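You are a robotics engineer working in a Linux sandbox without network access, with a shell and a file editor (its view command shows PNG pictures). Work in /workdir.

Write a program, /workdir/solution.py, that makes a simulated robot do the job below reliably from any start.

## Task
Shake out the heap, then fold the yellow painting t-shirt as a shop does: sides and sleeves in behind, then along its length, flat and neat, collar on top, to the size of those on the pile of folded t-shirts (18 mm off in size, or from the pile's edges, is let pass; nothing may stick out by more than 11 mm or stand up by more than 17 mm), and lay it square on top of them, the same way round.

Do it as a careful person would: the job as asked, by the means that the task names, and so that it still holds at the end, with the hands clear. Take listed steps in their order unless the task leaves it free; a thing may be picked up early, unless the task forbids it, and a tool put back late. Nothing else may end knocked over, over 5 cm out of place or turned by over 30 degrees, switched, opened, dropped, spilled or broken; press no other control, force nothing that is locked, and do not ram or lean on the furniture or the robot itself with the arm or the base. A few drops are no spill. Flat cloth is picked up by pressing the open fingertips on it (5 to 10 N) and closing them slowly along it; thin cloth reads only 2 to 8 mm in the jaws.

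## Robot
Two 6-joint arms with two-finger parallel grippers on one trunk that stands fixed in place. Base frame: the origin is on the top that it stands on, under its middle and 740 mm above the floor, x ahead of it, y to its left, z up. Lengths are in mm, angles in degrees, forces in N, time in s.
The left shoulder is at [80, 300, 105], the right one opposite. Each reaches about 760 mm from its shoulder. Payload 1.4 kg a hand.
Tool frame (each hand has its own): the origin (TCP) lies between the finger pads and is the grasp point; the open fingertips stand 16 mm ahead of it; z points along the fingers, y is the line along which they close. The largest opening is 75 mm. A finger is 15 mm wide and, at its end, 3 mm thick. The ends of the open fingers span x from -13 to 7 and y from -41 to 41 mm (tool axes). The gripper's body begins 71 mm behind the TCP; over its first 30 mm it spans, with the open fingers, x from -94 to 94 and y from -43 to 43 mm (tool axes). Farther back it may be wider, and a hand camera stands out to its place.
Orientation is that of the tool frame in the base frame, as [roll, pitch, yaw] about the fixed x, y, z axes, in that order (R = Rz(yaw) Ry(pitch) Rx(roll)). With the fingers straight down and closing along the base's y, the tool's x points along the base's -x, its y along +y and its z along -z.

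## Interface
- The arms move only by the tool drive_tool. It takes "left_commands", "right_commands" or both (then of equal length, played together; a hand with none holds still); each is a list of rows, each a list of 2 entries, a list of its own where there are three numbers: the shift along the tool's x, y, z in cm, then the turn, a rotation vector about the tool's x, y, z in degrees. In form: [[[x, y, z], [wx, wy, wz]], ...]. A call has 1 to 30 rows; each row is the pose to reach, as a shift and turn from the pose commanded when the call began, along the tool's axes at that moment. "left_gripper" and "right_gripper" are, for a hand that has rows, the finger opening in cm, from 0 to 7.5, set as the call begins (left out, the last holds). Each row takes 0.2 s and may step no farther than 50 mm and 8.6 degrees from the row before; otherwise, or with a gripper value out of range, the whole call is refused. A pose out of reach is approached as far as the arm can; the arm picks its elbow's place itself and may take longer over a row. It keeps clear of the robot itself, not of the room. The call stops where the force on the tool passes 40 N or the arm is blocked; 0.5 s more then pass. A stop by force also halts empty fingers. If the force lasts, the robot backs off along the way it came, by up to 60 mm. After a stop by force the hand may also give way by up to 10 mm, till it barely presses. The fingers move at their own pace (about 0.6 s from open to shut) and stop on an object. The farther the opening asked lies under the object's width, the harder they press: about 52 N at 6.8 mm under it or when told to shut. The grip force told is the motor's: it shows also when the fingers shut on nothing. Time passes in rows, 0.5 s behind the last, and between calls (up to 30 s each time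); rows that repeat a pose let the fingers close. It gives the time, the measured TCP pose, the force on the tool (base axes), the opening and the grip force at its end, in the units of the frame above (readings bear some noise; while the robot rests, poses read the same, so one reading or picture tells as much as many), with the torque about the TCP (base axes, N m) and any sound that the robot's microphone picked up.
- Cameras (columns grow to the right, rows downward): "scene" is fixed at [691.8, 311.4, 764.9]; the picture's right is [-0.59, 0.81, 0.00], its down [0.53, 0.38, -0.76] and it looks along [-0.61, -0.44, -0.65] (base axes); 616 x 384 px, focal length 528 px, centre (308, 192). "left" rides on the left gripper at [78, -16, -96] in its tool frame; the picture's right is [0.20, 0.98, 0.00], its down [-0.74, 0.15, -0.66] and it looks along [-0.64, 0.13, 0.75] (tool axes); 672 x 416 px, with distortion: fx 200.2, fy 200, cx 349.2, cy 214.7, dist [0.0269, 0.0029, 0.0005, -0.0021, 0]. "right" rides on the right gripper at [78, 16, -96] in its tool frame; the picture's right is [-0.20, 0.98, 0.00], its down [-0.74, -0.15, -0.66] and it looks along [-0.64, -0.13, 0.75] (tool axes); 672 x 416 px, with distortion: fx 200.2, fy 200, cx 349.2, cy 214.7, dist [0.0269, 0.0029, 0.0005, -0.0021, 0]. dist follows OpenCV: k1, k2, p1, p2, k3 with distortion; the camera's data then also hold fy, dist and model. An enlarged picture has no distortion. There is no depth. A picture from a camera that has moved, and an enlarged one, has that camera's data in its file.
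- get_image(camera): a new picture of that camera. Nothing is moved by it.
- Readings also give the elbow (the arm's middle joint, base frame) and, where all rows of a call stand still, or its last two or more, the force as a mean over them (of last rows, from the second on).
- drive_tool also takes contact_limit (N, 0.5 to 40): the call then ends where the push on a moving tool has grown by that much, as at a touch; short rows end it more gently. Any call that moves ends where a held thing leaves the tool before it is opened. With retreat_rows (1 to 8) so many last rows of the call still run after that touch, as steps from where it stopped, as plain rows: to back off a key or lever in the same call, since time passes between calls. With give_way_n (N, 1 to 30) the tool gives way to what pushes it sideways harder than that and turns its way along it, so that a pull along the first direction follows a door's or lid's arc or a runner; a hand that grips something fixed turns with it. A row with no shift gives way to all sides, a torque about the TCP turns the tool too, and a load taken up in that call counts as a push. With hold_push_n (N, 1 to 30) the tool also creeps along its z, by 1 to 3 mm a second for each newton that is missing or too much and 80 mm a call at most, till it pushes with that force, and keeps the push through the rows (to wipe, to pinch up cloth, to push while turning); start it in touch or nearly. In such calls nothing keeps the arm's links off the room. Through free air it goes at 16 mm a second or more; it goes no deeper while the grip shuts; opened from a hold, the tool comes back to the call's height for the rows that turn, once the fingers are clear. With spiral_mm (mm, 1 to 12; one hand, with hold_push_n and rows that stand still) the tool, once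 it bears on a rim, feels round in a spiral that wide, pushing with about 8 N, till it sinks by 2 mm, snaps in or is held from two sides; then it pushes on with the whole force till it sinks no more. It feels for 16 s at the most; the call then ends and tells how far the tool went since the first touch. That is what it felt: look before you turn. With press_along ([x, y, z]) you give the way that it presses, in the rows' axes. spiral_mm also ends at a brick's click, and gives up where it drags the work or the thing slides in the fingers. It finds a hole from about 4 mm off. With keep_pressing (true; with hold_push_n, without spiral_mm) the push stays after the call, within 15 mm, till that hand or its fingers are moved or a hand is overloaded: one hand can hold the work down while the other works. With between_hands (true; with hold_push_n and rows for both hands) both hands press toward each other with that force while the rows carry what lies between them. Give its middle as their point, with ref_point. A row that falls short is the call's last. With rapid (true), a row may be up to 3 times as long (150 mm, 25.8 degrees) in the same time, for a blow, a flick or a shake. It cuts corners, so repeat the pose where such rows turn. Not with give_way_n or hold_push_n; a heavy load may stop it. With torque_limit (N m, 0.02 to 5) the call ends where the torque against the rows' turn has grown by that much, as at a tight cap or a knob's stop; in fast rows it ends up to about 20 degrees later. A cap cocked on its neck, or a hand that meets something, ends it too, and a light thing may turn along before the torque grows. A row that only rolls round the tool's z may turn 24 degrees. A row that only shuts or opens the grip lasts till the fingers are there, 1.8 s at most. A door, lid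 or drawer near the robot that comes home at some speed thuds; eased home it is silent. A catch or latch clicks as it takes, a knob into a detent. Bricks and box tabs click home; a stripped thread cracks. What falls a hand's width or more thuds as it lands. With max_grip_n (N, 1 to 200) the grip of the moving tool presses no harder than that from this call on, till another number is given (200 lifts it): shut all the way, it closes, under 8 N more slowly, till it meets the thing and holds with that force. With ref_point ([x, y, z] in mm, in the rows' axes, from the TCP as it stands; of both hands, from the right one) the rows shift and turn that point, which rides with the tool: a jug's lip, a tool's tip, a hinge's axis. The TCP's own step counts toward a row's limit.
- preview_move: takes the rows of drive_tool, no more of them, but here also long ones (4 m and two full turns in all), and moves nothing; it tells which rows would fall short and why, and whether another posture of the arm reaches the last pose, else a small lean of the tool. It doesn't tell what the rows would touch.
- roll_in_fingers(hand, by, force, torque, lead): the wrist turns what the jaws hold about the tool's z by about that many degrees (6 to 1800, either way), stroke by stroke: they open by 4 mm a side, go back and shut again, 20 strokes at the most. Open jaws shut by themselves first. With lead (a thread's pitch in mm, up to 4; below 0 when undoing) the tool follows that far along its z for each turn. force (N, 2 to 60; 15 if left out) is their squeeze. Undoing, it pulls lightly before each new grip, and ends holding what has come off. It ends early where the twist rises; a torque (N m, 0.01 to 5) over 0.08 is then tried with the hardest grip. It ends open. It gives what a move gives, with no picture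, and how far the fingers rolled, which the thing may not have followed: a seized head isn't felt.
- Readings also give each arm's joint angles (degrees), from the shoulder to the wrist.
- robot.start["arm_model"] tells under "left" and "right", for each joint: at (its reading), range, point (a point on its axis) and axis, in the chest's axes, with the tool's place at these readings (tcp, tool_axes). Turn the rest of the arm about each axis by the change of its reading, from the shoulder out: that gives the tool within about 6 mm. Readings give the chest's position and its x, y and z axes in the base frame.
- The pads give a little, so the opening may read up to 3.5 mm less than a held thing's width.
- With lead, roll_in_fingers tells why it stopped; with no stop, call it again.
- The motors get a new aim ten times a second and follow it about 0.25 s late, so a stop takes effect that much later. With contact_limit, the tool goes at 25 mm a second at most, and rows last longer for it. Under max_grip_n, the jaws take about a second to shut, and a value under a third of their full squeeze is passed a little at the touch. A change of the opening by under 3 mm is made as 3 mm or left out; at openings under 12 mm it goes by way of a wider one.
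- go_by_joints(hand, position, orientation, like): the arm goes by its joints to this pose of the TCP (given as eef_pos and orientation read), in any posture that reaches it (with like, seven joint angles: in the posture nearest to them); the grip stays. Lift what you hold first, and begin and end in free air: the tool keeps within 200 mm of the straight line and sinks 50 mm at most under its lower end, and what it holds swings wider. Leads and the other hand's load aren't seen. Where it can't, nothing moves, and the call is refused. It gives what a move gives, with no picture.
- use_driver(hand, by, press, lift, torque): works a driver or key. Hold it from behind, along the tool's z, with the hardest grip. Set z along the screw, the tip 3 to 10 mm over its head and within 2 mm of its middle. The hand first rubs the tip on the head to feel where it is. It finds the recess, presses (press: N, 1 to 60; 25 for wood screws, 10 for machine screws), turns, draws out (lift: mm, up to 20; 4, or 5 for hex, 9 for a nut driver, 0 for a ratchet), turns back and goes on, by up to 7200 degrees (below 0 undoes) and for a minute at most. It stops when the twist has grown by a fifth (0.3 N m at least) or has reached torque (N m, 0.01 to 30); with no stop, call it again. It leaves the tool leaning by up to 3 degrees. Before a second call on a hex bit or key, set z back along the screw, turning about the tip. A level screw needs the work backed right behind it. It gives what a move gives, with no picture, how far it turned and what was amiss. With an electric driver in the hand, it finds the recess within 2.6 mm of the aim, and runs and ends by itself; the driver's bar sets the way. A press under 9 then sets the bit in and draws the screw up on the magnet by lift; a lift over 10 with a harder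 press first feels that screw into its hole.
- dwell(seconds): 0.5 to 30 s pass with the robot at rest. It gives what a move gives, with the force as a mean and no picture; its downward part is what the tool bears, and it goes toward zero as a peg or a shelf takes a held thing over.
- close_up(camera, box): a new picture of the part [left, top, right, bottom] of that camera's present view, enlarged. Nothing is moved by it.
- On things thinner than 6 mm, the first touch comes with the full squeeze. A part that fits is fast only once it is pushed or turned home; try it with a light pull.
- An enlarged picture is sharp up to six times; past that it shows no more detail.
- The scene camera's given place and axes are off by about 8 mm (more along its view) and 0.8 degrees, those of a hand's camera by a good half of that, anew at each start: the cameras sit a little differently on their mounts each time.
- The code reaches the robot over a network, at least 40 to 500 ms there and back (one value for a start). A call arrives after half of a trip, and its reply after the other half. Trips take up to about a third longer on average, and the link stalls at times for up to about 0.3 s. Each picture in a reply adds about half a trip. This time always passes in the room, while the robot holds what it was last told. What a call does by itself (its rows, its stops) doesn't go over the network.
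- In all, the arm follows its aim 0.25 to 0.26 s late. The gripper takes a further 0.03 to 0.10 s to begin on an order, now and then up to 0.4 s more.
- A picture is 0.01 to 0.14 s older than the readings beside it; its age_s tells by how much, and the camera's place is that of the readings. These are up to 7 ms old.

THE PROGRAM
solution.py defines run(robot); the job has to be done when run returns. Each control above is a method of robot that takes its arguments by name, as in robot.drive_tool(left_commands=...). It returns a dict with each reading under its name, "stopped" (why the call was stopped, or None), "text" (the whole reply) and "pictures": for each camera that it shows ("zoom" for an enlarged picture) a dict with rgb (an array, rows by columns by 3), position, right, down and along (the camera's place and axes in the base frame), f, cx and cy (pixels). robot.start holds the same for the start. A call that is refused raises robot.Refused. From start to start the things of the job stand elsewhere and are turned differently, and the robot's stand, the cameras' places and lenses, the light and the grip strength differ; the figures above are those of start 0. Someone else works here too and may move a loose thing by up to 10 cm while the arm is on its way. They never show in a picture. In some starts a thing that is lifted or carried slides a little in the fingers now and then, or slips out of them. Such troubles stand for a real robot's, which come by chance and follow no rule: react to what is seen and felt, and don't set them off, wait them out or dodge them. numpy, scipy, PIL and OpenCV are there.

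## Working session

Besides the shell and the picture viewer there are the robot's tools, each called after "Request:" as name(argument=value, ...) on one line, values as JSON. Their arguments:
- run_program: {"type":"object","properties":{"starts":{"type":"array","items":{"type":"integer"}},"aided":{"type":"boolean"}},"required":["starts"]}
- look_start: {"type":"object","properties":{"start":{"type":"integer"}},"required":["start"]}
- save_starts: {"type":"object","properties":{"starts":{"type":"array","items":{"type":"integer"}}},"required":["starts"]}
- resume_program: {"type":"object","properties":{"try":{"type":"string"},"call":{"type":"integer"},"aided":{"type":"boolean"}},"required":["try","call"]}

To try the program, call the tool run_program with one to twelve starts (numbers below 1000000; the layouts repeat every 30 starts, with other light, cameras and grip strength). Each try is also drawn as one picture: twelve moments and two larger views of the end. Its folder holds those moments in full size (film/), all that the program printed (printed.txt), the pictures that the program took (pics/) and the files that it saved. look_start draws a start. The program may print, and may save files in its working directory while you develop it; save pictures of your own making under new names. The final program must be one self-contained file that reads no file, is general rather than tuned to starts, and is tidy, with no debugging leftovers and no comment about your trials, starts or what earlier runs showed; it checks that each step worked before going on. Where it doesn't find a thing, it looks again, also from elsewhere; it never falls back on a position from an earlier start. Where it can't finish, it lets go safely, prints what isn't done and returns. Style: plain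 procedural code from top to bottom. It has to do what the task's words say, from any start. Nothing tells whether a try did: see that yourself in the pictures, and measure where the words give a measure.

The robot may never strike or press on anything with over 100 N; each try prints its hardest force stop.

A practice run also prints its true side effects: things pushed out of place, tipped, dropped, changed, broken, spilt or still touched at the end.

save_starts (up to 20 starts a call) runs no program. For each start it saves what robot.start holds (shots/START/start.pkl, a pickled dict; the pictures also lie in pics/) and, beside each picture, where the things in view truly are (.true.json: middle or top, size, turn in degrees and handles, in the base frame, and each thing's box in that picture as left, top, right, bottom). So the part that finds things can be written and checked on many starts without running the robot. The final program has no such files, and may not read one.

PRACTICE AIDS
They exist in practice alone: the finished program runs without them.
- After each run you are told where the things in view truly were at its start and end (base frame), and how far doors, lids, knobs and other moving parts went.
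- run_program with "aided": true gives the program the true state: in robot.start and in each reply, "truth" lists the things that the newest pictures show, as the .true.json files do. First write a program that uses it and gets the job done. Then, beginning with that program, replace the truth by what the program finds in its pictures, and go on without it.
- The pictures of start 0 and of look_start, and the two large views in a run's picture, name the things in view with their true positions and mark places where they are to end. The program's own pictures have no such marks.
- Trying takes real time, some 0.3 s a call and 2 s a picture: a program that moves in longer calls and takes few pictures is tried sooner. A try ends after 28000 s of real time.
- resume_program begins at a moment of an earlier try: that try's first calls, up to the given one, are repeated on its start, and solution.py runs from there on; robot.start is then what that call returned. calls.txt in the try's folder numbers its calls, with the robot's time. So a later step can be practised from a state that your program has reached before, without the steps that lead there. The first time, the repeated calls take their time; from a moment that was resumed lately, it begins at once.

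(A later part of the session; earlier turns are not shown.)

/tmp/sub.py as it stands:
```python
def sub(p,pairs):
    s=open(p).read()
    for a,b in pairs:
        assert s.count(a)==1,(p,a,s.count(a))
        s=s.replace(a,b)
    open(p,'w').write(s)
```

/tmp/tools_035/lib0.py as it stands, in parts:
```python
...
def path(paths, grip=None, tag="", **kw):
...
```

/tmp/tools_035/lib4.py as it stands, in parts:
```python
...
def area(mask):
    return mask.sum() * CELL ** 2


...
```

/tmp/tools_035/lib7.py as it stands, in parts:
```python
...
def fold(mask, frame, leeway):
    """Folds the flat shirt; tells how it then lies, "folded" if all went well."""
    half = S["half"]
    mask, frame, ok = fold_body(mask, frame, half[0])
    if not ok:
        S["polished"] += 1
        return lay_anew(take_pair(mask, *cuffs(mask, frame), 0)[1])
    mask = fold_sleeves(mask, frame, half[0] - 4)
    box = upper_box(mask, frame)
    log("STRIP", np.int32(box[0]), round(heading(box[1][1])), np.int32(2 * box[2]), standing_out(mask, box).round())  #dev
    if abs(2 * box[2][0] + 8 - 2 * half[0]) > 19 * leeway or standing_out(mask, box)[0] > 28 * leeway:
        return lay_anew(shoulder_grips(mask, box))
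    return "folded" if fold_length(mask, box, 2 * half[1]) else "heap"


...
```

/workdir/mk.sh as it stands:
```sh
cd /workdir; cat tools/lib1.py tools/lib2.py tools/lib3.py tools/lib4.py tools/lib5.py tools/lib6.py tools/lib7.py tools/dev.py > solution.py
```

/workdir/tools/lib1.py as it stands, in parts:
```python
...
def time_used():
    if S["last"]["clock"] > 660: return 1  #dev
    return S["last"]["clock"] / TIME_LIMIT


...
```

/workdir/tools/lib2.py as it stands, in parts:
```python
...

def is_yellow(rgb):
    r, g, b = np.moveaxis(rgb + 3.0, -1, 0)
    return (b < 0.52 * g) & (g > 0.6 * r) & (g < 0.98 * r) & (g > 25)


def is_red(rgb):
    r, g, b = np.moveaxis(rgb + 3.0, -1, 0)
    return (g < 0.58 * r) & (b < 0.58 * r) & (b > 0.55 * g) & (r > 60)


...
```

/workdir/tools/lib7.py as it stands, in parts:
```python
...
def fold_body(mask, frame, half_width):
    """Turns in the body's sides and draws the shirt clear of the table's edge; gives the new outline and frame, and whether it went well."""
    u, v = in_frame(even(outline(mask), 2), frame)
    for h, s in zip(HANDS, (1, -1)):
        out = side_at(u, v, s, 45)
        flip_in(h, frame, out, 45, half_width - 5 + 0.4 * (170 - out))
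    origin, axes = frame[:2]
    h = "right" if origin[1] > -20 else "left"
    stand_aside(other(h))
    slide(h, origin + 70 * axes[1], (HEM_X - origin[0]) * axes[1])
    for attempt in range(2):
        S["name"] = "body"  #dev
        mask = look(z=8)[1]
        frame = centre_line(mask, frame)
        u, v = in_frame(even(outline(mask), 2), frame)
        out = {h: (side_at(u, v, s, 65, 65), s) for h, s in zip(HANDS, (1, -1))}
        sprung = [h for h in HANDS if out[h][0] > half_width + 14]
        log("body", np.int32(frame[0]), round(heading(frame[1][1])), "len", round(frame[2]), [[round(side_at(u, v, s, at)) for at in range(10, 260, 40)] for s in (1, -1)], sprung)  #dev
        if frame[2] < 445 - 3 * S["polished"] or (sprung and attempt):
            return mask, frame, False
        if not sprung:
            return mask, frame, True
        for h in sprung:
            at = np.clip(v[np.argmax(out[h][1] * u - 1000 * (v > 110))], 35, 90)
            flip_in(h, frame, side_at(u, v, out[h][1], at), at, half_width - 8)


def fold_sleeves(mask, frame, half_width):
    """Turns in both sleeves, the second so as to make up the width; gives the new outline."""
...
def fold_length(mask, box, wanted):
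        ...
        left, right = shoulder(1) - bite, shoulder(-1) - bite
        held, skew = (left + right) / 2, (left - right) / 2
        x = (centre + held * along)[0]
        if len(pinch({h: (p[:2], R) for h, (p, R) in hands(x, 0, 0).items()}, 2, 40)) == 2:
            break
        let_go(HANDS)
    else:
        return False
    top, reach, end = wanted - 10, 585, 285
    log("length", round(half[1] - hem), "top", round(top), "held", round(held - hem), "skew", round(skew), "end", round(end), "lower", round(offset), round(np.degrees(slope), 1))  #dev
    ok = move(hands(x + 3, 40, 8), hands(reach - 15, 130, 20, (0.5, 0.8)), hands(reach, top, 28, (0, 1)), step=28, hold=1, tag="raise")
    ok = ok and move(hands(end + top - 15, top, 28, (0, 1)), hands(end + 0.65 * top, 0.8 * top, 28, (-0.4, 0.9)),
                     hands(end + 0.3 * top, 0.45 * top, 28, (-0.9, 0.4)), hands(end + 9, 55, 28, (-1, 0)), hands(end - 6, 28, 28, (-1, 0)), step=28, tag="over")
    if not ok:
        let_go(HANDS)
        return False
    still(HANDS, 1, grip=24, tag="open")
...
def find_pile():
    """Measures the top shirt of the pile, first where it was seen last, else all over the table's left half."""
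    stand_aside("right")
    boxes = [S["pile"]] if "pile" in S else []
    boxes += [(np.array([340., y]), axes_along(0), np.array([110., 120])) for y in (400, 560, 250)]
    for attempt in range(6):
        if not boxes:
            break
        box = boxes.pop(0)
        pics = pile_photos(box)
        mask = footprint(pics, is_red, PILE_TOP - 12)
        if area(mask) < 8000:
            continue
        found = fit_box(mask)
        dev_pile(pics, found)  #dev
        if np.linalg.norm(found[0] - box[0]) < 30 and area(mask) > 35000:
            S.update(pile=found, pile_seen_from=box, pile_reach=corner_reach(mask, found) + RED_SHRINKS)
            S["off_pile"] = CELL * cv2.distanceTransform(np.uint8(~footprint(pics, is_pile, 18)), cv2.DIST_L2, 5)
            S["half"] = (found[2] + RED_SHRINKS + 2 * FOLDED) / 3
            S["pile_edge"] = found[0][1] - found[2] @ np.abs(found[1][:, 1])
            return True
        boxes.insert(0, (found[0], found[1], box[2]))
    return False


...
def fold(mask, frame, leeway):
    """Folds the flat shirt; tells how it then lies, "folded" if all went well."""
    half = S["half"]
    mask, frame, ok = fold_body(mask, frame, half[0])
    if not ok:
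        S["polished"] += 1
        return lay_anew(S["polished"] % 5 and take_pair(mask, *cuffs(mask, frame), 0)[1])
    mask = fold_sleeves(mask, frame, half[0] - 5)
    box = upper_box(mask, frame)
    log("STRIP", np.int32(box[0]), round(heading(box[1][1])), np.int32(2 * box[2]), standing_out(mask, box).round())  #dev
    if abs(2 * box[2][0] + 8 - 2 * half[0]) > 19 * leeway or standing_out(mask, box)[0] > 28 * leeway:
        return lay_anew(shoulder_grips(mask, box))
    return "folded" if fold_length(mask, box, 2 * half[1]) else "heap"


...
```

View /workdir/view/a.png

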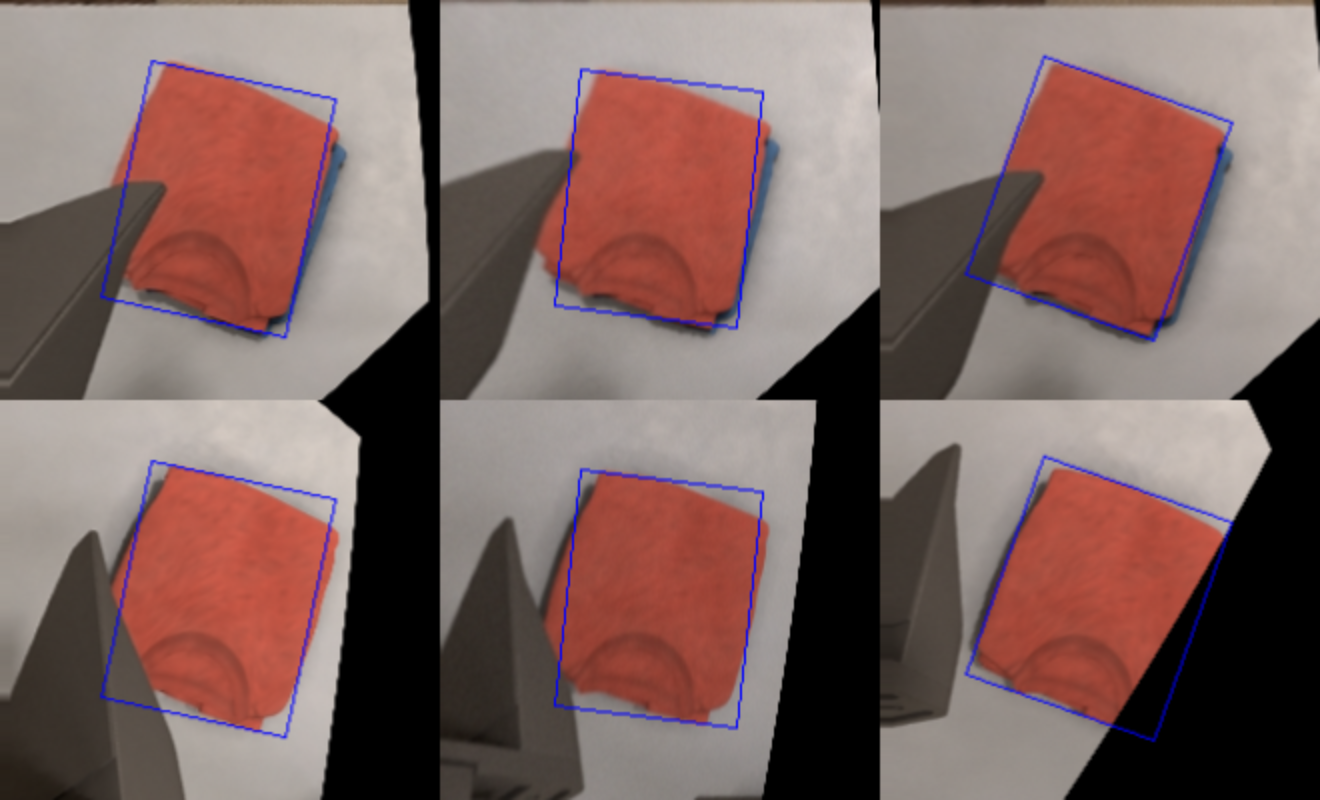

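```bash
cd /workdir; cp -r tools /tmp/tools_037; python3 - <<'E'
import sys;sys.path.insert(0,'/tmp')
from sub import sub
sub('tools/lib2.py',[('''def is_yellow(rgb):
    r, g, b = np.moveaxis(rgb + 3.0, -1, 0)
    return (b < 0.52 * g) & (g > 0.6 * r) & (g < 0.98 * r) & (g > 25)
''','''def is_yellow(rgb):
    """Cloth looks the paler the more light falls on it."""
    r, g, b = np.moveaxis(rgb + 3.0, -1, 0)
    return (b < np.interp(g, [170, 250], [0.52, 0.68]) * g) & (g > 0.6 * r) & ((g < 0.98 * r) | (r > 250)) & (g > 25)
'''),('''    return (g < 0.58 * r) & (b < 0.58 * r) & (b > 0.55 * g) & (r > 60)''','''    return (np.maximum(g, b) < np.interp(r, [200, 258], [0.58, 0.66]) * r) & (b > 0.55 * g) & (r > 60)''')])
sub('tools/lib7.py',[("half_width - 5 + 0.4 * (170 - out))","half_width + 0.4 * (170 - out))"),
("at, half_width - 8)","at, half_width - 5)"),
("fold_sleeves(mask, frame, half[0] - 5)","fold_sleeves(mask, frame, half[0] - 4)"),
("wanted - 10, 585","wanted - 5, 585"),
("if np.linalg.norm(found[0] - box[0]) < 30 and area(mask) > 35000:","if np.linalg.norm(found[0] - box[0]) < 30 and abs(found[1][0] @ box[1][1]) < 0.14 and area(mask) > 35000:"),
("for attempt in range(6):\n        if not boxes:","for attempt in range(8):\n        if not boxes:")])
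E
sh mk.sh; cat tools/lib6.py; python3 /tmp/prof.py 037 | tail -22; grep -h "^body\|^flip" runs/037_start18*/log.txt | cut -c1-170 | head -60
```

```text
# ---------------------------------------------------------------- shaking out

def shake_by_one(mask, attempt):
    """Shakes the shirt out by a place that stands far out from its middle and was not held last; tells whether it got hold."""
    edge = outline(mask)
    score = np.linalg.norm(edge - mask_points(mask).mean(0), axis=1)
    for held in S["held"].values():
        score -= 1000 * (np.linalg.norm(edge - held, axis=1) < 80)
    for k in np.argsort(-score)[::5]:
        p, jaw = grip_at(mask, edge[k], 24 + 12 * (attempt % 4))
        for h in (HANDS if p[1] > -40 else HANDS[::-1]):
            R = jaws_along(h, p, jaw)
            if can_pinch(h, p, R) is not None:
                stand_aside(other(h))
                if not pinch({h: (p, R)}, width=46):
                    let_go([h])
                    return False
                hang_out(h)
                return True
    return False


def corner_toward(mask, p, direction, reach):
    """Of the outline near p, the place that stands out farthest in that direction."""
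    edge = even(outline(mask))
    return edge[np.argmax(edge @ unit(direction) - 10 * np.maximum(np.linalg.norm(edge - p, axis=1) - reach, 0))]


def grips_on(mask, a, b, hem_chance, either=True):
    """Grips at two corners, the first for the left hand unless either hand may take it."""
    orders = [(a, b)] if not either else [(a, b), (b, a)] if a[1] > b[1] else [(b, a), (a, b)]
    for left, right in orders:
        grips = (hem_chance > 0.3 and hem_grips(mask, left, right)) or two_grips(mask, left, right)
        if grips:
            return grips
    return None


def shift_for(mask, a, b, either):
    """The shortest slide after which the hands can take two corners together: (hand, where to press, shift)."""
    inner, y = mask_points(cv2.erode(mask.astype(np.uint8), disc(12))), mask_points(mask)[:, 1]
    shifts = sorted((np.array([dx, dy]) for dx in (0, -35, -70) for dy in (0, -45, 45, -90, 90, -135, 135, -180, 180)),
                    key=lambda shift: np.linalg.norm(shift * [3, 1]))
    for shift in shifts[1:] if len(inner) else []:
        if (shift[1] > 0 and y.max() + shift[1] > S["pile_edge"] - 15) or (shift[1] < 0 and y.min() + shift[1] < -420):
            continue
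        if two_grips(mask, a, b, shift) or (either and two_grips(mask, b, a, shift)):
            shift = shift + 20 * unit(shift)
            for p in inner[np.argsort(np.linalg.norm(inner - (a + b) / 2 - 150 * unit(shift), axis=1))[:3000:150]]:
                h = "left" if p[1] + shift[1] / 2 > 0 else "right"
                if all(can_pinch(h, q, jaws_along(h, p + shift, 0)) is not None for q in (p, p + shift)):
                    return h, p, shift
    return None


def take_pair(mask, a, b, hem_chance, either=True):
    """Grips at two corners, if need be after sliding the shirt to where the hands have room; gives its outline as well."""
    for attempt in range(3):
        grips = grips_on(mask, a, b, hem_chance, either)
        plan = not grips and attempt < 2 and shift_for(mask, a, b, either)
        if not plan:
            return mask, grips
        h, p, shift = plan
        log("shift", p.round(), shift.round())  #dev
        stand_aside(other(h))
        slide(h, p, shift)
        S["held"] = {hand: place + shift for hand, place in S["held"].items()}
        middle = (a + b) / 2
        outward = unit(middle - mask_points(mask).mean(0))
        mask = look()[1]
        a, b = (corner_toward(mask, c + shift, outward + unit(c - middle), 60) for c in (a, b))


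def lies_from_hem(mask, frame):
    """Tells whether the shirt lies drawn out from its hem, as wide as its body and with straight sides."""
    u, v = in_frame(even(outline(mask), 2), frame)
    widths = [side_at(u, v, 1, at) + side_at(u, v, -1, at) for at in (60, 120, 180)]
    return 145 < frame[2] < 182 and v.max() > 340 and np.ptp(widths) < 56


def flaw_of(rgb, mask, frame):
    """How far the shirt is from lying flat with both sleeves out; under 1 it is fit to be folded."""
    u, v = in_frame(cells(), frame)
    halves = [np.ptp(u[mask & (np.abs(v - at) < 5)]) / 2 for at in (60, 120, 180, 220)]
    sleeves = [(s * u[mask & (v > 230)]).max() - frame[2] for s in (1, -1)]
    short = min(458, 572 - frame[0][0]) - v[mask].max()
    dark, inner = creases(rgb, mask)
    rough = 100 * np.mean(dark[(inner > 0) & (np.abs(u) < 140) & (v > 40) & (v < 400)] > 0.07)
    flaws = [(174 - min(halves)) / 12, (max(halves[:3]) - 176) / 10, 1.1 * (min(sleeves) < 22), 9 * (max(sleeves) < 15), short / 13, rough / 1.1, abs(heading(frame[1][1])) / 10]
    log("flaws", np.int32(halves), np.int32(sleeves), "x0", round(frame[0][0]), round(v[mask].max()), round(rough, 1), round(heading(frame[1][1])), np.round(flaws, 1))  #dev
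    return max(flaws)


def cuffs(mask, frame):
    edge = even(outline(mask))
    u, v = in_frame(edge, frame)
    return [edge[np.argmax(side * u + 0.35 * v - 1000 * ((v < 250) | (edge[:, 0] > 535)))] for side in (1, -1)]


def flatten(laid):
    """Shakes the shirt out until it lies flat on its front, its hem toward the robot; gives its outline and frame."""
    tries, fumbles, last_flaw = 0, 0, 0
    while time_used() < 1:
        S["name"] = laid  #dev
        for poses in (OVERVIEW, CLOSE, LEFTWARD):
            rgb, mask = look(poses)
            if area(mask) > 5000:
                break
        else:
            return None
        grips, hem_chance, by = None, 0, "corners"
        frame = shirt_frame(mask, S["held"]["left"], S["held"]["right"]) if laid == "in" else None
        if frame and lies_from_hem(mask, frame):
            tries = 0
            log("paint", paint_area(rgb, mask))  #dev
            if paint_area(rgb, mask) > 120:
                # Hung by one side and then by the hem, it comes to lie on its other face.
                corner, by = corner_toward(mask, S["held"]["left"], frame[1][0] - frame[1][1], 60), "side"
                places = [frame[0] + [frame[2] + 10, at] @ frame[1] for at in (340, 370, 300, 260)]
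                for place in places:
                    grips = grips or two_grips(mask, corner, place)
                if not grips:
                    mask, grips = take_pair(mask, corner, places[0], 0, False)
            else:
                flaw = flaw_of(rgb, mask, frame)
                if flaw < 1 + 0.15 * min(S["polished"], 4):
                    return mask, frame
                S["polished"] += 1
                twisted = flaw >= 9 and last_flaw >= 9
                if not twisted and S["polished"] % 5:
                    (mask, grips), by = take_pair(mask, *cuffs(mask, frame), 0), "top"
                last_flaw = 0 if twisted else flaw
        elif laid == "side":
            far, hem_chance = S["held"]["left"], 1
            mask, grips = take_pair(mask, corner_toward(mask, far - [290, 0], [-1, 0.8], 110), corner_toward(mask, far, [1, 1], 60), 1, False)
        elif laid == "top":
            points, hem_chance = mask_points(mask), 0.6
            mask, grips = take_pair(mask, *[corner_toward(mask, points.mean(0), [-1, 0.7 * s], 400) for s in (1, -1)], hem_chance)
        elif laid != "heap" and area(mask) > 30000:
            for n, (a, b, hem_chance) in enumerate(promising_pairs(rgb, mask, S["held"], 0.6 if tries < 4 else 0.2)[:12]):
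                if n == 0 and tries > (9 if hem_chance > 0.3 else 6):
                    break
                if n == 0 and len(S["held"]) == 2:
                    mask, grips = take_pair(mask, a, b, hem_chance)
                else:
                    grips = grips_on(mask, a, b, hem_chance)
                if grips:
                    break
        tries += 1
        if not grips:
            fumbles = 0 if shake_by_one(mask, fumbles) else fumbles + 1
            laid, tries = "heap" if fumbles else "one", 0
            continue
        log("grips", round(hem_chance, 2), {h: (np.int32(g[0]).tolist(), round(g[1])) for h, g in grips.items()})  #dev
        result = spread_out(grips, hem_chance, by)
        if result != "missed":
            laid = by if result == "out" else result
    return None
037_start180/17_ [194 199 201 201 203 208 210 212 211] [236 242 247 247 238 239 246 253 244]
037_start181/18_ [193 206 215 217 221 229 233 233 227] [226 225 217 215 215 224 241 238 231]
037_start182/18_ [193 198 200 204 205 206 214 215 217] [233 241 242 235 234 233 234 235 232]
037_start182/20_ [193 200 200 201 202 206 213 216 217] [235 240 242 235 233 232 233 235 232]
037_start184/20_ [186 190 193 194 197 199 208 210 209] [222 225 226 219 212 206 216 222 219]
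037_start184/22_ [187 191 193 195 198 200 208 211 211] [223 225 226 219 212 205 218 221 219]
037_start185/31_ [189 209 216 212 214 216 218 216 206] [197 202 205 207 200 221 239 238 235]
037_start187/20_ [175 190 192 196 197 199 200 208 208] [204 217 222 212 220 226 238 241 236]
037_start187/22_ [175 191 193 197 198 200 201 208 207] [204 215 222 213 220 224 238 241 236]
037_start189/18_ [182 197 203 204 208 211 221 222 217] [206 214 210 213 219 222 235 234 226]
037_start189/20_ [181 197 203 203 207 211 220 222 218] [206 214 210 213 219 224 234 234 227]
037_start189/35_ [189 196 198 201 205 214 217 217 217] [221 229 229 218 226 234 242 239 234]
037_start191/21_ [181 204 201 196 203 215 217 211 201] [225 236 232 229 221 222 242 241 235]
037_start191/23_ [182 204 201 195 204 216 218 212 202] [225 235 231 228 221 222 243 240 233]
037_start194/17_ [212 212 213 212 211 211 212 213 207] [240 245 241 241 243 245 249 245 239]
037_start198/18_ [186 192 194 197 202 207 212 215 216] [224 230 237 230 229 232 235 238 233]
037_start198/20_ [188 194 195 197 201 207 212 215 216] [223 231 237 231 230 232 234 238 234]
037_start198/36_ [186 196 197 197 197 198 199 200 198] [221 228 227 217 214 213 233 237 234]
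037_start200/18_ [196 201 206 206 208 206 207 209 208] [222 226 230 222 218 222 231 238 240]
037_start200/20_ [198 202 206 210 208 209 209 211 210] [224 225 229 218 218 220 232 237 238]
[188. 198. 201. 201. 204. 208. 213. 213. 211. 223. 227. 229. 220. 221.
 224. 235. 238. 235.]
flip left out 173 at 45 fold 99 bite 6
flip right out 175 at 45 fold 98 bite 6
body [ 59 -26] 5 len 469 [[89, 92, 95, 98, 98, 100, 111], [82, 87, 89, 91, 94, 105, 129]] []
flip left out 203 at 357 fold 104 bite 6
flip right out 207 at 341 fold 111 bite 6
flip left out 166 at 45 fold 101 bite 6
flip right out 166 at 45 fold 101 bite 6
body [ 63 -23] -1 len 451 [[92, 95, 100, 103, 106, 112, 175], [100, 95, 98, 102, 114, 131, 151]] []
flip left out 234 at 321 fold 104 bite 6
flip right out 187 at 358 fold 101 bite 6
flip left out 167 at 45 fold 101 bite 6
flip right out 168 at 45 fold 101 bite 6
body [ 66 -24] -1 len 474 [[92, 93, 96, 101, 102, 108, 122], [87, 87, 91, 94, 101, 115, 126]] []
flip left out 222 at 345 fold 104 bite 6
flip right out 229 at 340 fold 102 bite 6
flip left out 164 at 45 fold 102 bite 6
flip right out 165 at 45 fold 102 bite 6
body [ 68 -48] 2 len 459 [[72, 88, 92, 95, 98, 108, 120], [95, 94, 92, 94, 99, 113, 124]] []
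flip left out 207 at 362 fold 104 bite 6
flip right out 192 at 353 fold 104 bite 6
flip left out 167 at 45 fold 101 bite 6
flip right out 167 at 45 fold 101 bite 6
body [ 66 -16] 2 len 470 [[85, 88, 90, 93, 101, 116, 129], [95, 94, 92, 100, 111, 122, 132]] []
flip left out 210 at 345 fold 104 bite 6
flip right out 198 at 364 fold 109 bite 6
flip left out 164 at 45 fold 102 bite 6
flip right out 167 at 45 fold 101 bite 6
body [64 -8] 1 len 444 [[90, 95, 98, 102, 103, 111, 136], [82, 85, 87, 89, 103, 117, 191]] []
flip left out 196 at 340 fold 104 bite 6
flip right out 225 at 304 fold 102 bite 6
flip left out 169 at 45 fold 100 bite 6
flip right out 168 at 45 fold 101 bite 6
body [ 68 -25] 5 len 445 [[81, 89, 94, 96, 97, 104, 140], [96, 93, 92, 94, 97, 114, 148]] []
flip left out 207 at 336 fold 104 bite 6
flip right out 189 at 339 fold 108 bite 6
flip left out 168 at 45 fold 101 bite 6
flip right out 170 at 45 fold 101 bite 6
body [ 62 -30] 3 len 468 [[94, 98, 102, 106, 109, 118, 127], [90, 95, 99, 104, 109, 127, 134]] []
flip left out 235 at 335 fold 105 bite 6
flip right out 233 at 339 fold 104 bite 6
flip left out 167 at 45 fold 102 bite 6
flip right out 168 at 45 fold 101 bite 6
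body [ 75 -23] 0 len 464 [[94, 98, 102, 104, 108, 118, 130], [86, 92, 97, 103, 107, 119, 131]] []
flip left out 219 at 339 fold 104 bite 6
flip right out 231 at 332 fold 102 bite 6
```

```bash
cd /workdir; sed -i 's/> 660: return 1/> 470: return 1/' tools/lib1.py; sh mk.sh; timeout 500 python3 tools/dry.py 86 | tail -3; grep -c Traceback /tmp/f_start86/log.txt; grep -E "raise|over t" /tmp/f_start86/log.txt | tail -4 | cut -c1-200
```

```text
Not done: the t-shirt is not yet folded and on the pile.
86 clock 483.2000000000002 [390.0, 431.0] 9.0
0
over t=377.4/8 | l [448  70  91] e[0 0 0]/0 tilt10 F[-2  0 -1] o36.0 g0 | r [ 447 -136   92] e[0 0 0]/0 tilt11 F[0 0 0] o36.0 g0 c65 
over t=404.6/9 | l [448  70  91] e[0 0 0]/0 tilt10 F[-2  0 -1] o36.0 g0 | r [ 447 -136   92] e[0 0 0]/0 tilt11 F[0 0 0] o36.0 g0 c65 
over t=431.8/11 | l [448  70  91] e[0 0 0]/0 tilt10 F[-2  0 -1] o36.0 g0 | r [ 447 -136   92] e[0 0 0]/0 tilt11 F[0 0 0] o36.0 g0 c65 
over t=459.0/13 | l [448  70  91] e[0 0 0]/0 tilt10 F[-2  0 -1] o36.0 g0 | r [ 447 -136   92] e[0 0 0]/0 tilt11 F[0 0 0] o36.0 g0 c65 
```

Request:
run_program(starts=[213,218,226,229,231,232,233,235,236,237,238,239], aided=true)

```text
start 213: the program ran to its end; ended at 517 s after 256 calls; force stops 0; side effects: none; picture: runs/038_start213/film.png
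truly, at the start (base frame, mm): yellow painting t-shirt middle [225.0, 79.0, 35.0], its own corners (two of the hem, then the upper outer ends) [[220.0, -2.0, 2.0], [202.0, 74.0, 1.0], [323.0, 96.0, 1.0], [152.0, 18.0, 3.0]], the middle of its top edge [278.0, 170.0, 2.0], 17% lying open; folded red t-shirt middle [324.0, 383.0, 31.0], turned 83.0 degrees; folded blue t-shirt middle [315.0, 387.0, 10.0], turned 80.0 degrees
truly, at the end (base frame, mm): yellow painting t-shirt middle [331.0, 386.0, 54.0], its own corners (two of the hem, then the upper outer ends) [[257.0, 364.0, 49.0], [285.0, 469.0, 55.0], [295.0, 459.0, 60.0], [300.0, 318.0, 56.0]], the middle of its top edge [228.0, 414.0, 43.0], 27% lying open; folded red t-shirt middle [324.0, 383.0, 31.0], turned 83.0 degrees
Done: the t-shirt lies folded on the pile.

start 218: the program ran to its end; ended at 537 s after 318 calls; force stops 0; side effects: none; picture: runs/038_start218/film.png
truly, at the start (base frame, mm): yellow painting t-shirt middle [225.0, 79.0, 35.0], its own corners (two of the hem, then the upper outer ends) [[220.0, -2.0, 2.0], [202.0, 74.0, 1.0], [323.0, 96.0, 1.0], [152.0, 18.0, 3.0]], the middle of its top edge [278.0, 170.0, 2.0], 17% lying open; folded red t-shirt middle [331.0, 463.0, 31.0], turned 91.0 degrees; folded blue t-shirt middle [322.0, 458.0, 10.0], turned 89.0 degrees
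truly, at the end (base frame, mm): yellow painting t-shirt middle [337.0, 462.0, 55.0], its own corners (two of the hem, then the upper outer ends) [[284.0, 433.0, 59.0], [308.0, 552.0, 56.0], [317.0, 540.0, 56.0], [321.0, 393.0, 61.0]], the middle of its top edge [257.0, 432.0, 43.0], 24% lying open
Not done: the t-shirt lies on the pile, but not as neat and square as asked.

start 226: the program ran to its end; ended at 539 s after 278 calls; force stops 0; side effects: none; picture: runs/038_start226/film.png
truly, at the start (base frame, mm): yellow painting t-shirt middle [245.0, 61.0, 35.0], its own corners (two of the hem, then the upper outer ends) [[250.0, 142.0, 2.0], [268.0, 66.0, 1.0], [147.0, 44.0, 1.0], [318.0, 122.0, 3.0]], the middle of its top edge [192.0, -30.0, 2.0], 17% lying open; folded red t-shirt middle [325.0, 445.0, 31.0], turned 74.0 degrees; folded blue t-shirt middle [316.0, 446.0, 10.0], turned 71.0 degrees
truly, at the end (base frame, mm): yellow painting t-shirt middle [336.0, 448.0, 54.0], its own corners (two of the hem, then the upper outer ends) [[299.0, 383.0, 60.0], [315.0, 486.0, 54.0], [325.0, 508.0, 55.0], [293.0, 414.0, 47.0]], the middle of its top edge [234.0, 486.0, 43.0], 27% lying open
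Done: the t-shirt lies folded on the pile.

start 229: the program ran to its end; ended at 563 s after 299 calls; force stops 0; side effects: none; picture: runs/038_start229/film.png
truly, at the start (base frame, mm): yellow painting t-shirt middle [245.0, 61.0, 35.0], its own corners (two of the hem, then the upper outer ends) [[250.0, 142.0, 2.0], [268.0, 66.0, 1.0], [147.0, 44.0, 1.0], [318.0, 122.0, 3.0]], the middle of its top edge [192.0, -30.0, 2.0], 17% lying open; folded red t-shirt middle [339.0, 429.0, 31.0], turned 84.0 degrees; folded blue t-shirt middle [329.0, 431.0, 10.0], turned 82.0 degrees
truly, at the end (base frame, mm): yellow painting t-shirt middle [349.0, 431.0, 53.0], its own corners (two of the hem, then the upper outer ends) [[330.0, 386.0, 61.0], [348.0, 514.0, 54.0], [368.0, 439.0, 52.0], [311.0, 361.0, 61.0]], the middle of its top edge [221.0, 446.0, 48.0], 29% lying open
Done: the t-shirt lies folded on the pile.

start 231: the program ran to its end; ended at 478 s after 289 calls; force stops 0; side effects: none; picture: runs/038_start231/film.png
truly, at the start (base frame, mm): yellow painting t-shirt middle [225.0, 79.0, 35.0], its own corners (two of the hem, then the upper outer ends) [[220.0, -2.0, 2.0], [202.0, 74.0, 1.0], [323.0, 96.0, 1.0], [152.0, 18.0, 3.0]], the middle of its top edge [278.0, 170.0, 2.0], 17% lying open; folded red t-shirt middle [379.0, 379.0, 31.0], turned 79.0 degrees; folded blue t-shirt middle [370.0, 383.0, 10.0], turned 76.0 degrees
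truly, at the end (base frame, mm): yellow painting t-shirt middle [312.0, -31.0, 19.0], its own corners (two of the hem, then the upper outer ends) [[310.0, -86.0, 1.0], [246.0, -183.0, 6.0], [355.0, -90.0, 3.0], [365.0, 62.0, 9.0]], the middle of its top edge [353.0, 98.0, 2.0], 29% lying open; folded red t-shirt middle [379.0, 379.0, 31.0], turned 79.0 degrees
Not done: the t-shirt is not yet folded and on the pile.

start 232: the program ran to its end; ended at 493 s after 300 calls; force stops 0; side effects: none; picture: runs/038_start232/film.png
truly, at the start (base frame, mm): yellow painting t-shirt middle [225.0, 79.0, 35.0], its own corners (two of the hem, then the upper outer ends) [[220.0, -2.0, 2.0], [202.0, 74.0, 1.0], [323.0, 96.0, 1.0], [152.0, 18.0, 3.0]], the middle of its top edge [278.0, 170.0, 2.0], 17% lying open; folded red t-shirt middle [334.0, 450.0, 31.0], turned 69.0 degrees; folded blue t-shirt middle [324.0, 448.0, 10.0], turned 67.0 degrees
truly, at the end (base frame, mm): yellow painting t-shirt middle [435.0, -5.0, 4.0], its own corners (two of the hem, then the upper outer ends) [[227.0, -174.0, 14.0], [233.0, 166.0, 2.0], [514.0, 252.0, 6.0], [516.0, -262.0, 4.0]], the middle of its top edge [573.0, -5.0, -47.0], 77% lying open
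Not done: the t-shirt is not yet folded and on the pile.

start 233: the program ran to its end; ended at 515 s after 290 calls; force stops 0; side effects: none; picture: runs/038_start233/film.png
truly, at the start (base frame, mm): yellow painting t-shirt middle [225.0, 79.0, 35.0], its own corners (two of the hem, then the upper outer ends) [[220.0, -2.0, 2.0], [202.0, 74.0, 1.0], [323.0, 96.0, 1.0], [152.0, 18.0, 3.0]], the middle of its top edge [278.0, 170.0, 2.0], 17% lying open; folded red t-shirt middle [359.0, 364.0, 31.0], turned 111.0 degrees; folded blue t-shirt middle [350.0, 353.0, 10.0], turned 108.0 degrees
truly, at the end (base frame, mm): yellow painting t-shirt middle [365.0, 368.0, 54.0], its own corners (two of the hem, then the upper outer ends) [[308.0, 335.0, 52.0], [301.0, 374.0, 51.0], [313.0, 380.0, 51.0], [357.0, 323.0, 54.0]], the middle of its top edge [270.0, 337.0, 43.0], 27% lying open; folded red t-shirt middle [359.0, 364.0, 31.0], turned 111.0 degrees
Done: the t-shirt lies folded on the pile.

start 235: the program ran to its end; ended at 490 s after 271 calls; force stops 0; side effects: none; picture: runs/038_start235/film.png
truly, at the start (base frame, mm): yellow painting t-shirt middle [225.0, 79.0, 35.0], its own corners (two of the hem, then the upper outer ends) [[220.0, -2.0, 2.0], [202.0, 74.0, 1.0], [323.0, 96.0, 1.0], [152.0, 18.0, 3.0]], the middle of its top edge [278.0, 170.0, 2.0], 17% lying open; folded red t-shirt middle [333.0, 325.0, 31.0], turned 74.0 degrees; folded blue t-shirt middle [323.0, 325.0, 10.0], turned 71.0 degrees
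truly, at the end (base frame, mm): yellow painting t-shirt middle [336.0, 333.0, 54.0], its own corners (two of the hem, then the upper outer ends) [[242.0, 314.0, 49.0], [319.0, 386.0, 55.0], [297.0, 426.0, 58.0], [274.0, 280.0, 61.0]], the middle of its top edge [255.0, 358.0, 43.0], 27% lying open; folded red t-shirt middle [330.0, 325.0, 31.0], turned 74.0 degrees
Done: the t-shirt lies folded on the pile.

start 236: the program ran to its end; ended at 493 s after 275 calls; force stops 0; side effects: none; picture: runs/038_start236/film.png
truly, at the start (base frame, mm): yellow painting t-shirt middle [245.0, 61.0, 35.0], its own corners (two of the hem, then the upper outer ends) [[250.0, 142.0, 2.0], [268.0, 66.0, 1.0], [147.0, 44.0, 1.0], [318.0, 122.0, 3.0]], the middle of its top edge [192.0, -30.0, 2.0], 17% lying open; folded red t-shirt middle [390.0, 431.0, 31.0], turned 99.0 degrees; folded blue t-shirt middle [378.0, 419.0, 10.0], turned 96.0 degrees
truly, at the end (base frame, mm): yellow painting t-shirt middle [394.0, 436.0, 57.0], its own corners (two of the hem, then the upper outer ends) [[348.0, 398.0, 49.0], [371.0, 500.0, 56.0], [351.0, 504.0, 54.0], [361.0, 381.0, 59.0]], the middle of its top edge [307.0, 421.0, 43.0], 25% lying open
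Not done: the t-shirt lies on the pile, but not as neat and square as asked.

start 237: the program ran to its end; ended at 596 s after 344 calls; force stops 0; side effects: none; picture: runs/038_start237/film.png
truly, at the start (base frame, mm): yellow painting t-shirt middle [225.0, 79.0, 35.0], its own corners (two of the hem, then the upper outer ends) [[220.0, -2.0, 2.0], [202.0, 74.0, 1.0], [323.0, 96.0, 1.0], [152.0, 18.0, 3.0]], the middle of its top edge [278.0, 170.0, 2.0], 17% lying open; folded red t-shirt middle [368.0, 417.0, 31.0], turned 107.0 degrees; folded blue t-shirt middle [359.0, 404.0, 10.0], turned 104.0 degrees
truly, at the end (base frame, mm): yellow painting t-shirt middle [373.0, 422.0, 55.0], its own corners (two of the hem, then the upper outer ends) [[388.0, 324.0, 59.0], [310.0, 442.0, 50.0], [326.0, 443.0, 48.0], [380.0, 336.0, 67.0]], the middle of its top edge [260.0, 385.0, 43.0], 27% lying open
Done: the t-shirt lies folded on the pile.

start 238: the program ran to its end; ended at 497 s after 302 calls; force stops 0; side effects: none; picture: runs/038_start238/film.png
truly, at the start (base frame, mm): yellow painting t-shirt middle [225.0, 79.0, 35.0], its own corners (two of the hem, then the upper outer ends) [[220.0, -2.0, 2.0], [202.0, 74.0, 1.0], [323.0, 96.0, 1.0], [152.0, 18.0, 3.0]], the middle of its top edge [278.0, 170.0, 2.0], 17% lying open; folded red t-shirt middle [393.0, 401.0, 31.0], turned 96.0 degrees; folded blue t-shirt middle [381.0, 392.0, 10.0], turned 93.0 degrees
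truly, at the end (base frame, mm): yellow painting t-shirt middle [281.0, 8.0, 6.0], its own corners (two of the hem, then the upper outer ends) [[180.0, 110.0, 13.0], [152.0, -158.0, 6.0], [424.0, -227.0, 10.0], [351.0, 136.0, 13.0]], the middle of its top edge [483.0, 36.0, 2.0], 73% lying open
Not done: the t-shirt is not yet folded and on the pile.

start 239: the program ran to its end; ended at 526 s after 264 calls; force stops 0; side effects: none; picture: runs/038_start239/film.png
truly, at the start (base frame, mm): yellow painting t-shirt middle [245.0, 61.0, 35.0], its own corners (two of the hem, then the upper outer ends) [[250.0, 142.0, 2.0], [268.0, 66.0, 1.0], [147.0, 44.0, 1.0], [318.0, 122.0, 3.0]], the middle of its top edge [192.0, -30.0, 2.0], 17% lying open; folded red t-shirt middle [334.0, 375.0, 31.0], turned 106.0 degrees; folded blue t-shirt middle [325.0, 362.0, 10.0], turned 104.0 degrees
truly, at the end (base frame, mm): yellow painting t-shirt middle [337.0, 381.0, 55.0], its own corners (two of the hem, then the upper outer ends) [[272.0, 320.0, 46.0], [287.0, 405.0, 52.0], [316.0, 368.0, 47.0], [321.0, 322.0, 52.0]], the middle of its top edge [230.0, 333.0, 43.0], 27% lying open
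Done: the t-shirt lies folded on the pile.
```

```bash
cd /workdir; for d in runs/038_start*; do echo "== $d"; f=$d/log.txt; grep -E "ONPILE|FIT|RESULT|STOP|Traceback|^draw \[|PACKET|STRIP|flap|ends|leant" $f | cut -c1-200; grep "TC " $f | tail -1; done; python3 /tmp/prof.py 038
```

```text
== runs/038_start213
STRIP [389 -19] -2 [201 248] [  8. 209.]
PACKET [363 -22] 0 [199 239] [11.  2.] 472.0
   ends [211. 189.]
   flap 0.0
ONPILE laid [[10, -6], [7, -2], [-10, 0], [-9, -5]] size [203 233] off [0 0] 2.0 out [12.  3.]
ONPILE patted [[8, -4], [3, -2], [-10, 4], [-11, 3]] size [201 240] off [ 1 -2] 1.3 out [9. 4.]
FIT edges [ 4. -0. -3.  4.] size [-14.  -6.] out [9. 4.] up 5.0
RESULT 0.7602898113615895 514.7
   TC [[119, 105], [90, -124], [-94, -95], [-106, 106]] red [324.0, 383.0, 31.0] -7.0 top 77.0
== runs/038_start218
STRIP [386  -7] 0 [187 245] [ 17. 209.]
PACKET [369   3] 6 [196 233] [8. 8.] 560.0
   ends [206. 190.]
   flap 8.0
ONPILE laid [[2, -18], [4, -15], [-20, -10], [-12, -20]] size [198 214] off [-3 -1] 3.5 out [9. 7.]
ONPILE patted [[5, -14], [3, -13], [-13, -3], [-14, -14]] size [198 225] off [-1 -1] 3.3 out [10.  5.]
FIT edges [  1.  -1. -14.  -6.] size [-16. -21.] out [10.  5.] up 5.0
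RESULT 1.1848131493699552 534.5
   TC [[97, 105], [92, -79], [-91, -94], [-107, 85]] red [331.0, 463.0, 31.0] 1.0 top 80.0
== runs/038_start226
STRIP [391  -1] 2 [195 243] [ 15. 207.]
PACKET [363   0] 9 [198 242] [10. 10.] 408.0
   ends [210. 187.]
   flap 2.0
ONPILE laid [[16, -5], [-2, -3], [-9, -11], [-21, -12]] size [203 226] off [8 4] 1.4 out [11.  4.]
draw [-1  1] 0 10
draw [-1 -1] 0 6
ONPILE drawn [[11, -2], [2, -4], [-14, -2], [-17, -7]] size [205 233] off [3 2] 1.7 out [11.  3.]
ONPILE patted [[11, -1], [2, -2], [-9, 0], [-12, -5]] size [208 236] off [3 1] 1.7 out [10.  4.]
FIT edges [ 6. -1. -2. -1.] size [-8. -9.] out [10.  4.] up 4.0
RESULT 0.7680487971276508 537.0
   TC [[115, 120], [88, -114], [-86, -106], [-107, 99]] red [325.0, 445.0, 31.0] -16.0 top 78.0
== runs/038_start229
STRIP [387 -33] -7 [203 237] [ 10. 211.]
PACKET [366 -23] -4 [210 239] [6. 3.] 548.0
   ends [217. 196.]
   flap 10.0
ONPILE laid [[22, 0], [-1, 7], [-8, -15], [-34, -33]] size [205 226] off [11 11] 1.1 out [12.  5.]
draw [ 1 -1] 1 7
draw [-1 -1] 1 20
ONPILE drawn [[21, -7], [0, -5], [0, -4], [-30, -9]] size [207 231] off [13  0] -1.1 out [11.  3.]
draw [-1  1] 0 11
draw [-1 -1] 0 16
ONPILE drawn [[10, -8], [7, -5], [-5, -1], [-18, -1]] size [210 234] off [ 5 -2] -1.6 out [10.  3.]
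ONPILE patted [[14, -3], [7, -1], [0, 2], [-13, 1]] size [215 242] off [ 6 -2] -0.9 out [9. 2.]
FIT edges [11.  2. -2.  2.] size [-1. -4.] out [9. 2.] up 7.0
RESULT 0.6518643114217858 561.1
   TC [[108, 118], [94, -118], [-88, -117], [-107, 110]] red [339.0, 428.0, 31.0] -6.0 top 80.0
== runs/038_start231
STRIP [402 -25] -4 [201 260] [ 12. 206.]
PACKET [369 -20] 4 [207 241] [7. 5.] 584.0
   ends [220. 194.]
   flap 0.0
ONPILE laid [[22, -11], [2, -3], [-15, -5], [-13, -9]] size [200 227] off [4 0] 4.5 out [13.  5.]
draw [-1  1] 0 10
ONPILE drawn [[11, -5], [14, -2], [-19, -10], [-11, -9]] size [201 228] off [-1  3] 0.4 out [15.  4.]
ONPILE patted [[11, -3], [10, 0], [-11, -4], [-12, -5]] size [203 236] off [0 2] -0.5 out [11.  2.]
FIT edges [ 6.  5. -1. -5.] size [-11. -11.] out [11.  2.] up 5.0
RESULT 0.8279229199011032 450.5
ONPILE patted [[11, -3], [10, 0], [-11, -4], [-12, -6]] size [202 235] off [1 2] -0.4 out [11.  2.]
   TC [[116, 111], [79, -107], [-86, -94], [-111, 107]] red [379.0, 379.0, 31.0] -11.0 top 78.0
== runs/038_start232
STRIP [399 -22] -2 [195 260] [ 69. 206.]
== runs/038_start233
STRIP [401 -34] 2 [201 252] [ 10. 219.]
PACKET [369 -27] 6 [198 243] [12.  4.] 840.0
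   ends [212. 185.]
   flap 24.0
ONPILE laid [[11, -12], [-5, -12], [-12, 3], [-15, -14]] size [197 221] off [ 3 -1] 2.2 out [10. 11.]
draw [-1  1] 0 8
ONPILE drawn [[2, -5], [4, -12], [-13, 0], [-15, -14]] size [197 224] off [0 3] -0.5 out [12. 14.]
ONPILE patted [[4, 0], [4, -7], [-9, 5], [-18, -10]] size [201 239] off [1 0] -1.3 out [11.  9.]
FIT edges [ 1. -1. -3.  1.] size [-15.  -7.] out [11.  9.] up 3.0
RESULT 0.8354374101192595 513.0
   TC [[-112, 97], [95, 124], [96, -106], [-81, -111]] red [359.0, 364.0, 31.0] 21.0 top 76.0
== runs/038_start235
STRIP [391 -44] 8 [199 258] [  6. 207.]
PACKET [367 -36] 14 [200 242] [15.  4.] 404.0
   ends [220. 186.]
   flap 20.0
ONPILE laid [[18, -6], [1, -11], [-19, -17], [0, -14]] size [200 234] off [1 4] 8.6 out [17.  5.]
draw [-1  1] 0 9
draw [ 1 -1] 0 10
ONPILE drawn [[16, -8], [5, -11], [-10, -14], [-10, -9]] size [206 229] off [4 1] 3.4 out [14.  3.]
ONPILE patted [[18, -5], [5, -11], [-8, -6], [-9, -3]] size [212 235] off [3 0] 2.8 out [11.  5.]
FIT edges [11.  2. -7. -4.] size [ -4. -11.] out [11.  5.] up 7.0
RESULT 0.8400367210571018 487.8
   TC [[106, 121], [98, -104], [-85, -110], [-105, 96]] red [330.0, 325.0, 31.0] -16.0 top 75.0
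== runs/038_start236
STRIP [395 -14] -2 [206 262] [ 10. 201.]
PACKET [371 -19] 2 [203 238] [9. 8.] 704.0
   ends [214. 196.]
   flap 20.0
ONPILE laid [[19, -21], [0, -23], [-8, -8], [-26, -30]] size [204 209] off [ 9 -3] 0.0 out [12.  4.]
draw [-1  1] 0 9
draw [-1 -1] 0 9
ONPILE drawn [[7, -16], [9, -27], [-9, -6], [-22, -25]] size [202 212] off [ 3 -5] -3.2 out [11.  6.]
ONPILE patted [[7, -14], [7, -23], [-3, -2], [-20, -15]] size [204 223] off [ 5 -7] -3.6 out [8. 2.]
FIT edges [  5.   1. -17.  -6.] size [-11. -23.] out [8. 2.] up 8.0
RESULT 1.2810412121038677 490.6
   TC [[-110, 80], [103, 112], [98, -107], [-76, -102]] red [390.0, 431.0, 31.0] 9.0 top 82.0
== runs/038_start237
STRIP [387 -12] 1 [204 241] [  6. 208.]
PACKET [371  -6] 3 [205 238] [9. 5.] 656.0
   ends [220. 191.]
   flap 0.0
ONPILE laid [[19, -20], [-4, -20], [2, 1], [-21, -1]] size [204 222] off [10 -9] -0.3 out [9. 3.]
draw [-1  1] 0 12
draw [-1 -1] 0 12
ONPILE drawn [[7, -14], [7, -22], [-6, 4], [-12, 1]] size [204 228] off [ 1 -8] -0.2 out [9. 3.]
draw [1 1] 1 10
draw [-1  1] 1 12
ONPILE drawn [[7, -7], [6, -18], [-4, -4], [-14, -7]] size [203 226] off [3 0] -1.2 out [9. 4.]
ONPILE patted [[6, -5], [7, -12], [-2, 1], [-11, -1]] size [204 234] off [ 3 -2] -1.7 out [9. 4.]
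FIT edges [ 4.  3. -7.  1.] size [-11. -13.] out [9. 4.] up 5.0
RESULT 0.7014919753590808 593.6
   TC [[-110, 88], [102, 118], [100, -100], [-88, -103]] red [368.0, 417.0, 31.0] 17.0 top 81.0
== runs/038_start238
STRIP [400 -10] -1 [198 251] [ 10. 206.]
PACKET [361  -6] 2 [199 240] [11.  6.] 612.0
   ends [214. 195.]
   flap 36.0
ONPILE laid [[15, -10], [5, -9], [-10, -9], [-18, -21]] size [207 214] off [5 4] 0.8 out [10.  9.]
ONPILE patted [[15, -8], [2, -6], [-4, 4], [-20, -5]] size [206 233] off [ 6 -2] 0.1 out [8. 5.]
FIT edges [10. -3. -7.  2.] size [ -9. -13.] out [8. 5.] up 4.0
RESULT 0.7305359061234279 411.9
ONPILE patted [[14, -8], [3, -7], [-4, 4], [-19, -4]] size [207 234] off [ 6 -2] 0.1 out [8. 4.]
   TC [[-105, 100], [121, 107], [83, -121], [-87, -94]] red [393.0, 401.0, 31.0] 6.0 top 74.0
== runs/038_start239
STRIP [401 -13] 1 [202 254] [  7. 212.]
PACKET [371 -14] 2 [200 232] [8. 4.] 520.0
   ends [211. 190.]
   flap 40.0
ONPILE laid [[10, -12], [-2, -7], [-10, -1], [-12, -14]] size [202 226] off [2 0] 2.0 out [8. 5.]
ONPILE patted [[11, -9], [-2, -2], [-10, 7], [-10, -5]] size [206 237] off [ 2 -3] 2.6 out [6. 5.]
FIT edges [ 6. -4. -4.  4.] size [-10.  -9.] out [6. 5.] up 5.0
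RESULT 0.5676544501570268 523.1
   TC [[-97, 103], [115, 96], [92, -114], [-104, -100]] red [334.0, 375.0, 31.0] 16.0 top 81.0
038_start213/12_ [178 188 196 203 207 210 208 204 200 200 199 194 179] 451
038_start218/17_ [180 187 192 193 193 193 192 189 186 186 184 182 160] 446
038_start226/14_ [190 195 203 206 204 205 204 201 195 193 190 187 168] 444
038_start229/14_ [198 192 196 201 207 208 210 210 208 200 199 189 160] 440
038_start231/14_ [193 200 206 210 213 214 212 210 205 201 196 191 185] 461
038_start232/13_ [244 235 222 210 200 200 197 195 196 196 196 188 184] 457
038_start233/15_ [183 192 195 202 208 210 211 210 203 200 200 191 180] 463
038_start235/13_ [170 182 192 197 199 205 205 201 200 197 197 196 193] 462
038_start236/13_ [180 189 195 201 207 212 214 214 213 207 200 193 188] 464
038_start237/18_ [196 200 208 214 215 212 209 207 204 202 202 197 184] 447
038_start238/13_ [191 195 205 210 210 210 206 208 203 198 193 182 163] 450
038_start239/14_ [184 194 200 205 207 209 209 207 205 203 200 194 189] 460
[188. 194. 199. 205. 207. 210. 209. 208. 204. 200. 198. 192. 182.]
038_start213/14_ [176 184 190 194 198 202 204 208 215] 239
038_start218/19_ [168 188 187 192 197 200 201 204 202] 233
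038_start226/16_ [172 178 192 196 198 201 205 208 215] 242
038_start229/16_ [194 190 205 213 214 215 215 216 215] 239
038_start231/16_ [179 192 195 201 208 213 218 219 220] 241
038_start233/17_ [182 181 187 194 198 201 205 211 215] 243
038_start235/15_ [187 184 189 189 195 205 215 218 219] 242
038_start236/15_ [176 193 194 199 202 208 210 212 218] 238
038_start237/20_ [178 187 195 201 204 210 214 217 220] 238
038_start238/15_ [169 179 196 193 198 204 208 211 215] 240
038_start239/16_ [181 186 191 198 202 202 204 210 201] 232
[179. 186. 192. 196. 199. 205. 208. 212. 216.]
038_start213/16_ [185 193 195 196 198 200 209 215 217] [218 232 239 230 224 218 230 241 238]
038_start218/21_ [142 186 187 194 203 208 209 208 184] [198 209 212 196 199 227 227 217 185]
038_start226/19_ [187 193 202 202 202 215 219 220 219] [222 227 229 223 215 218 232 240 240]
038_start229/20_ [193 201 205 211 212 221 226 225 217] [234 239 240 232 234 234 237 242 238]
038_start231/19_ [164 183 192 189 194 212 223 224 221] [215 231 236 229 222 220 231 233 227]
038_start231/21_ [162 182 192 188 192 212 222 223 221] [214 230 235 230 224 221 230 233 227]
038_start233/20_ [179 189 190 194 198 205 210 214 214] [214 217 221 217 217 226 234 248 240]
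038_start235/18_ [199 199 198 204 206 219 225 228 225] [215 221 228 219 217 220 222 232 232]
038_start236/18_ [181 188 197 201 205 212 217 220 147] [189 196 201 204 191 206 223 223 221]
038_start237/24_ [188 197 204 201 198 202 210 216 200] [212 225 227 220 222 225 233 238 230]
038_start238/17_ [163 187 193 202 208 215 221 219 216] [206 225 224 216 222 219 231 235 232]
038_start238/19_ [166 189 195 202 209 217 221 220 217] [208 225 224 217 223 218 233 236 233]
038_start239/18_ [197 198 194 200 208 213 214 214 211] [225 231 227 222 223 224 241 239 229]
[181. 190. 195. 201. 204. 213. 219. 220. 217. 215. 226. 228. 221. 223.
 220. 231. 236. 233.]
```

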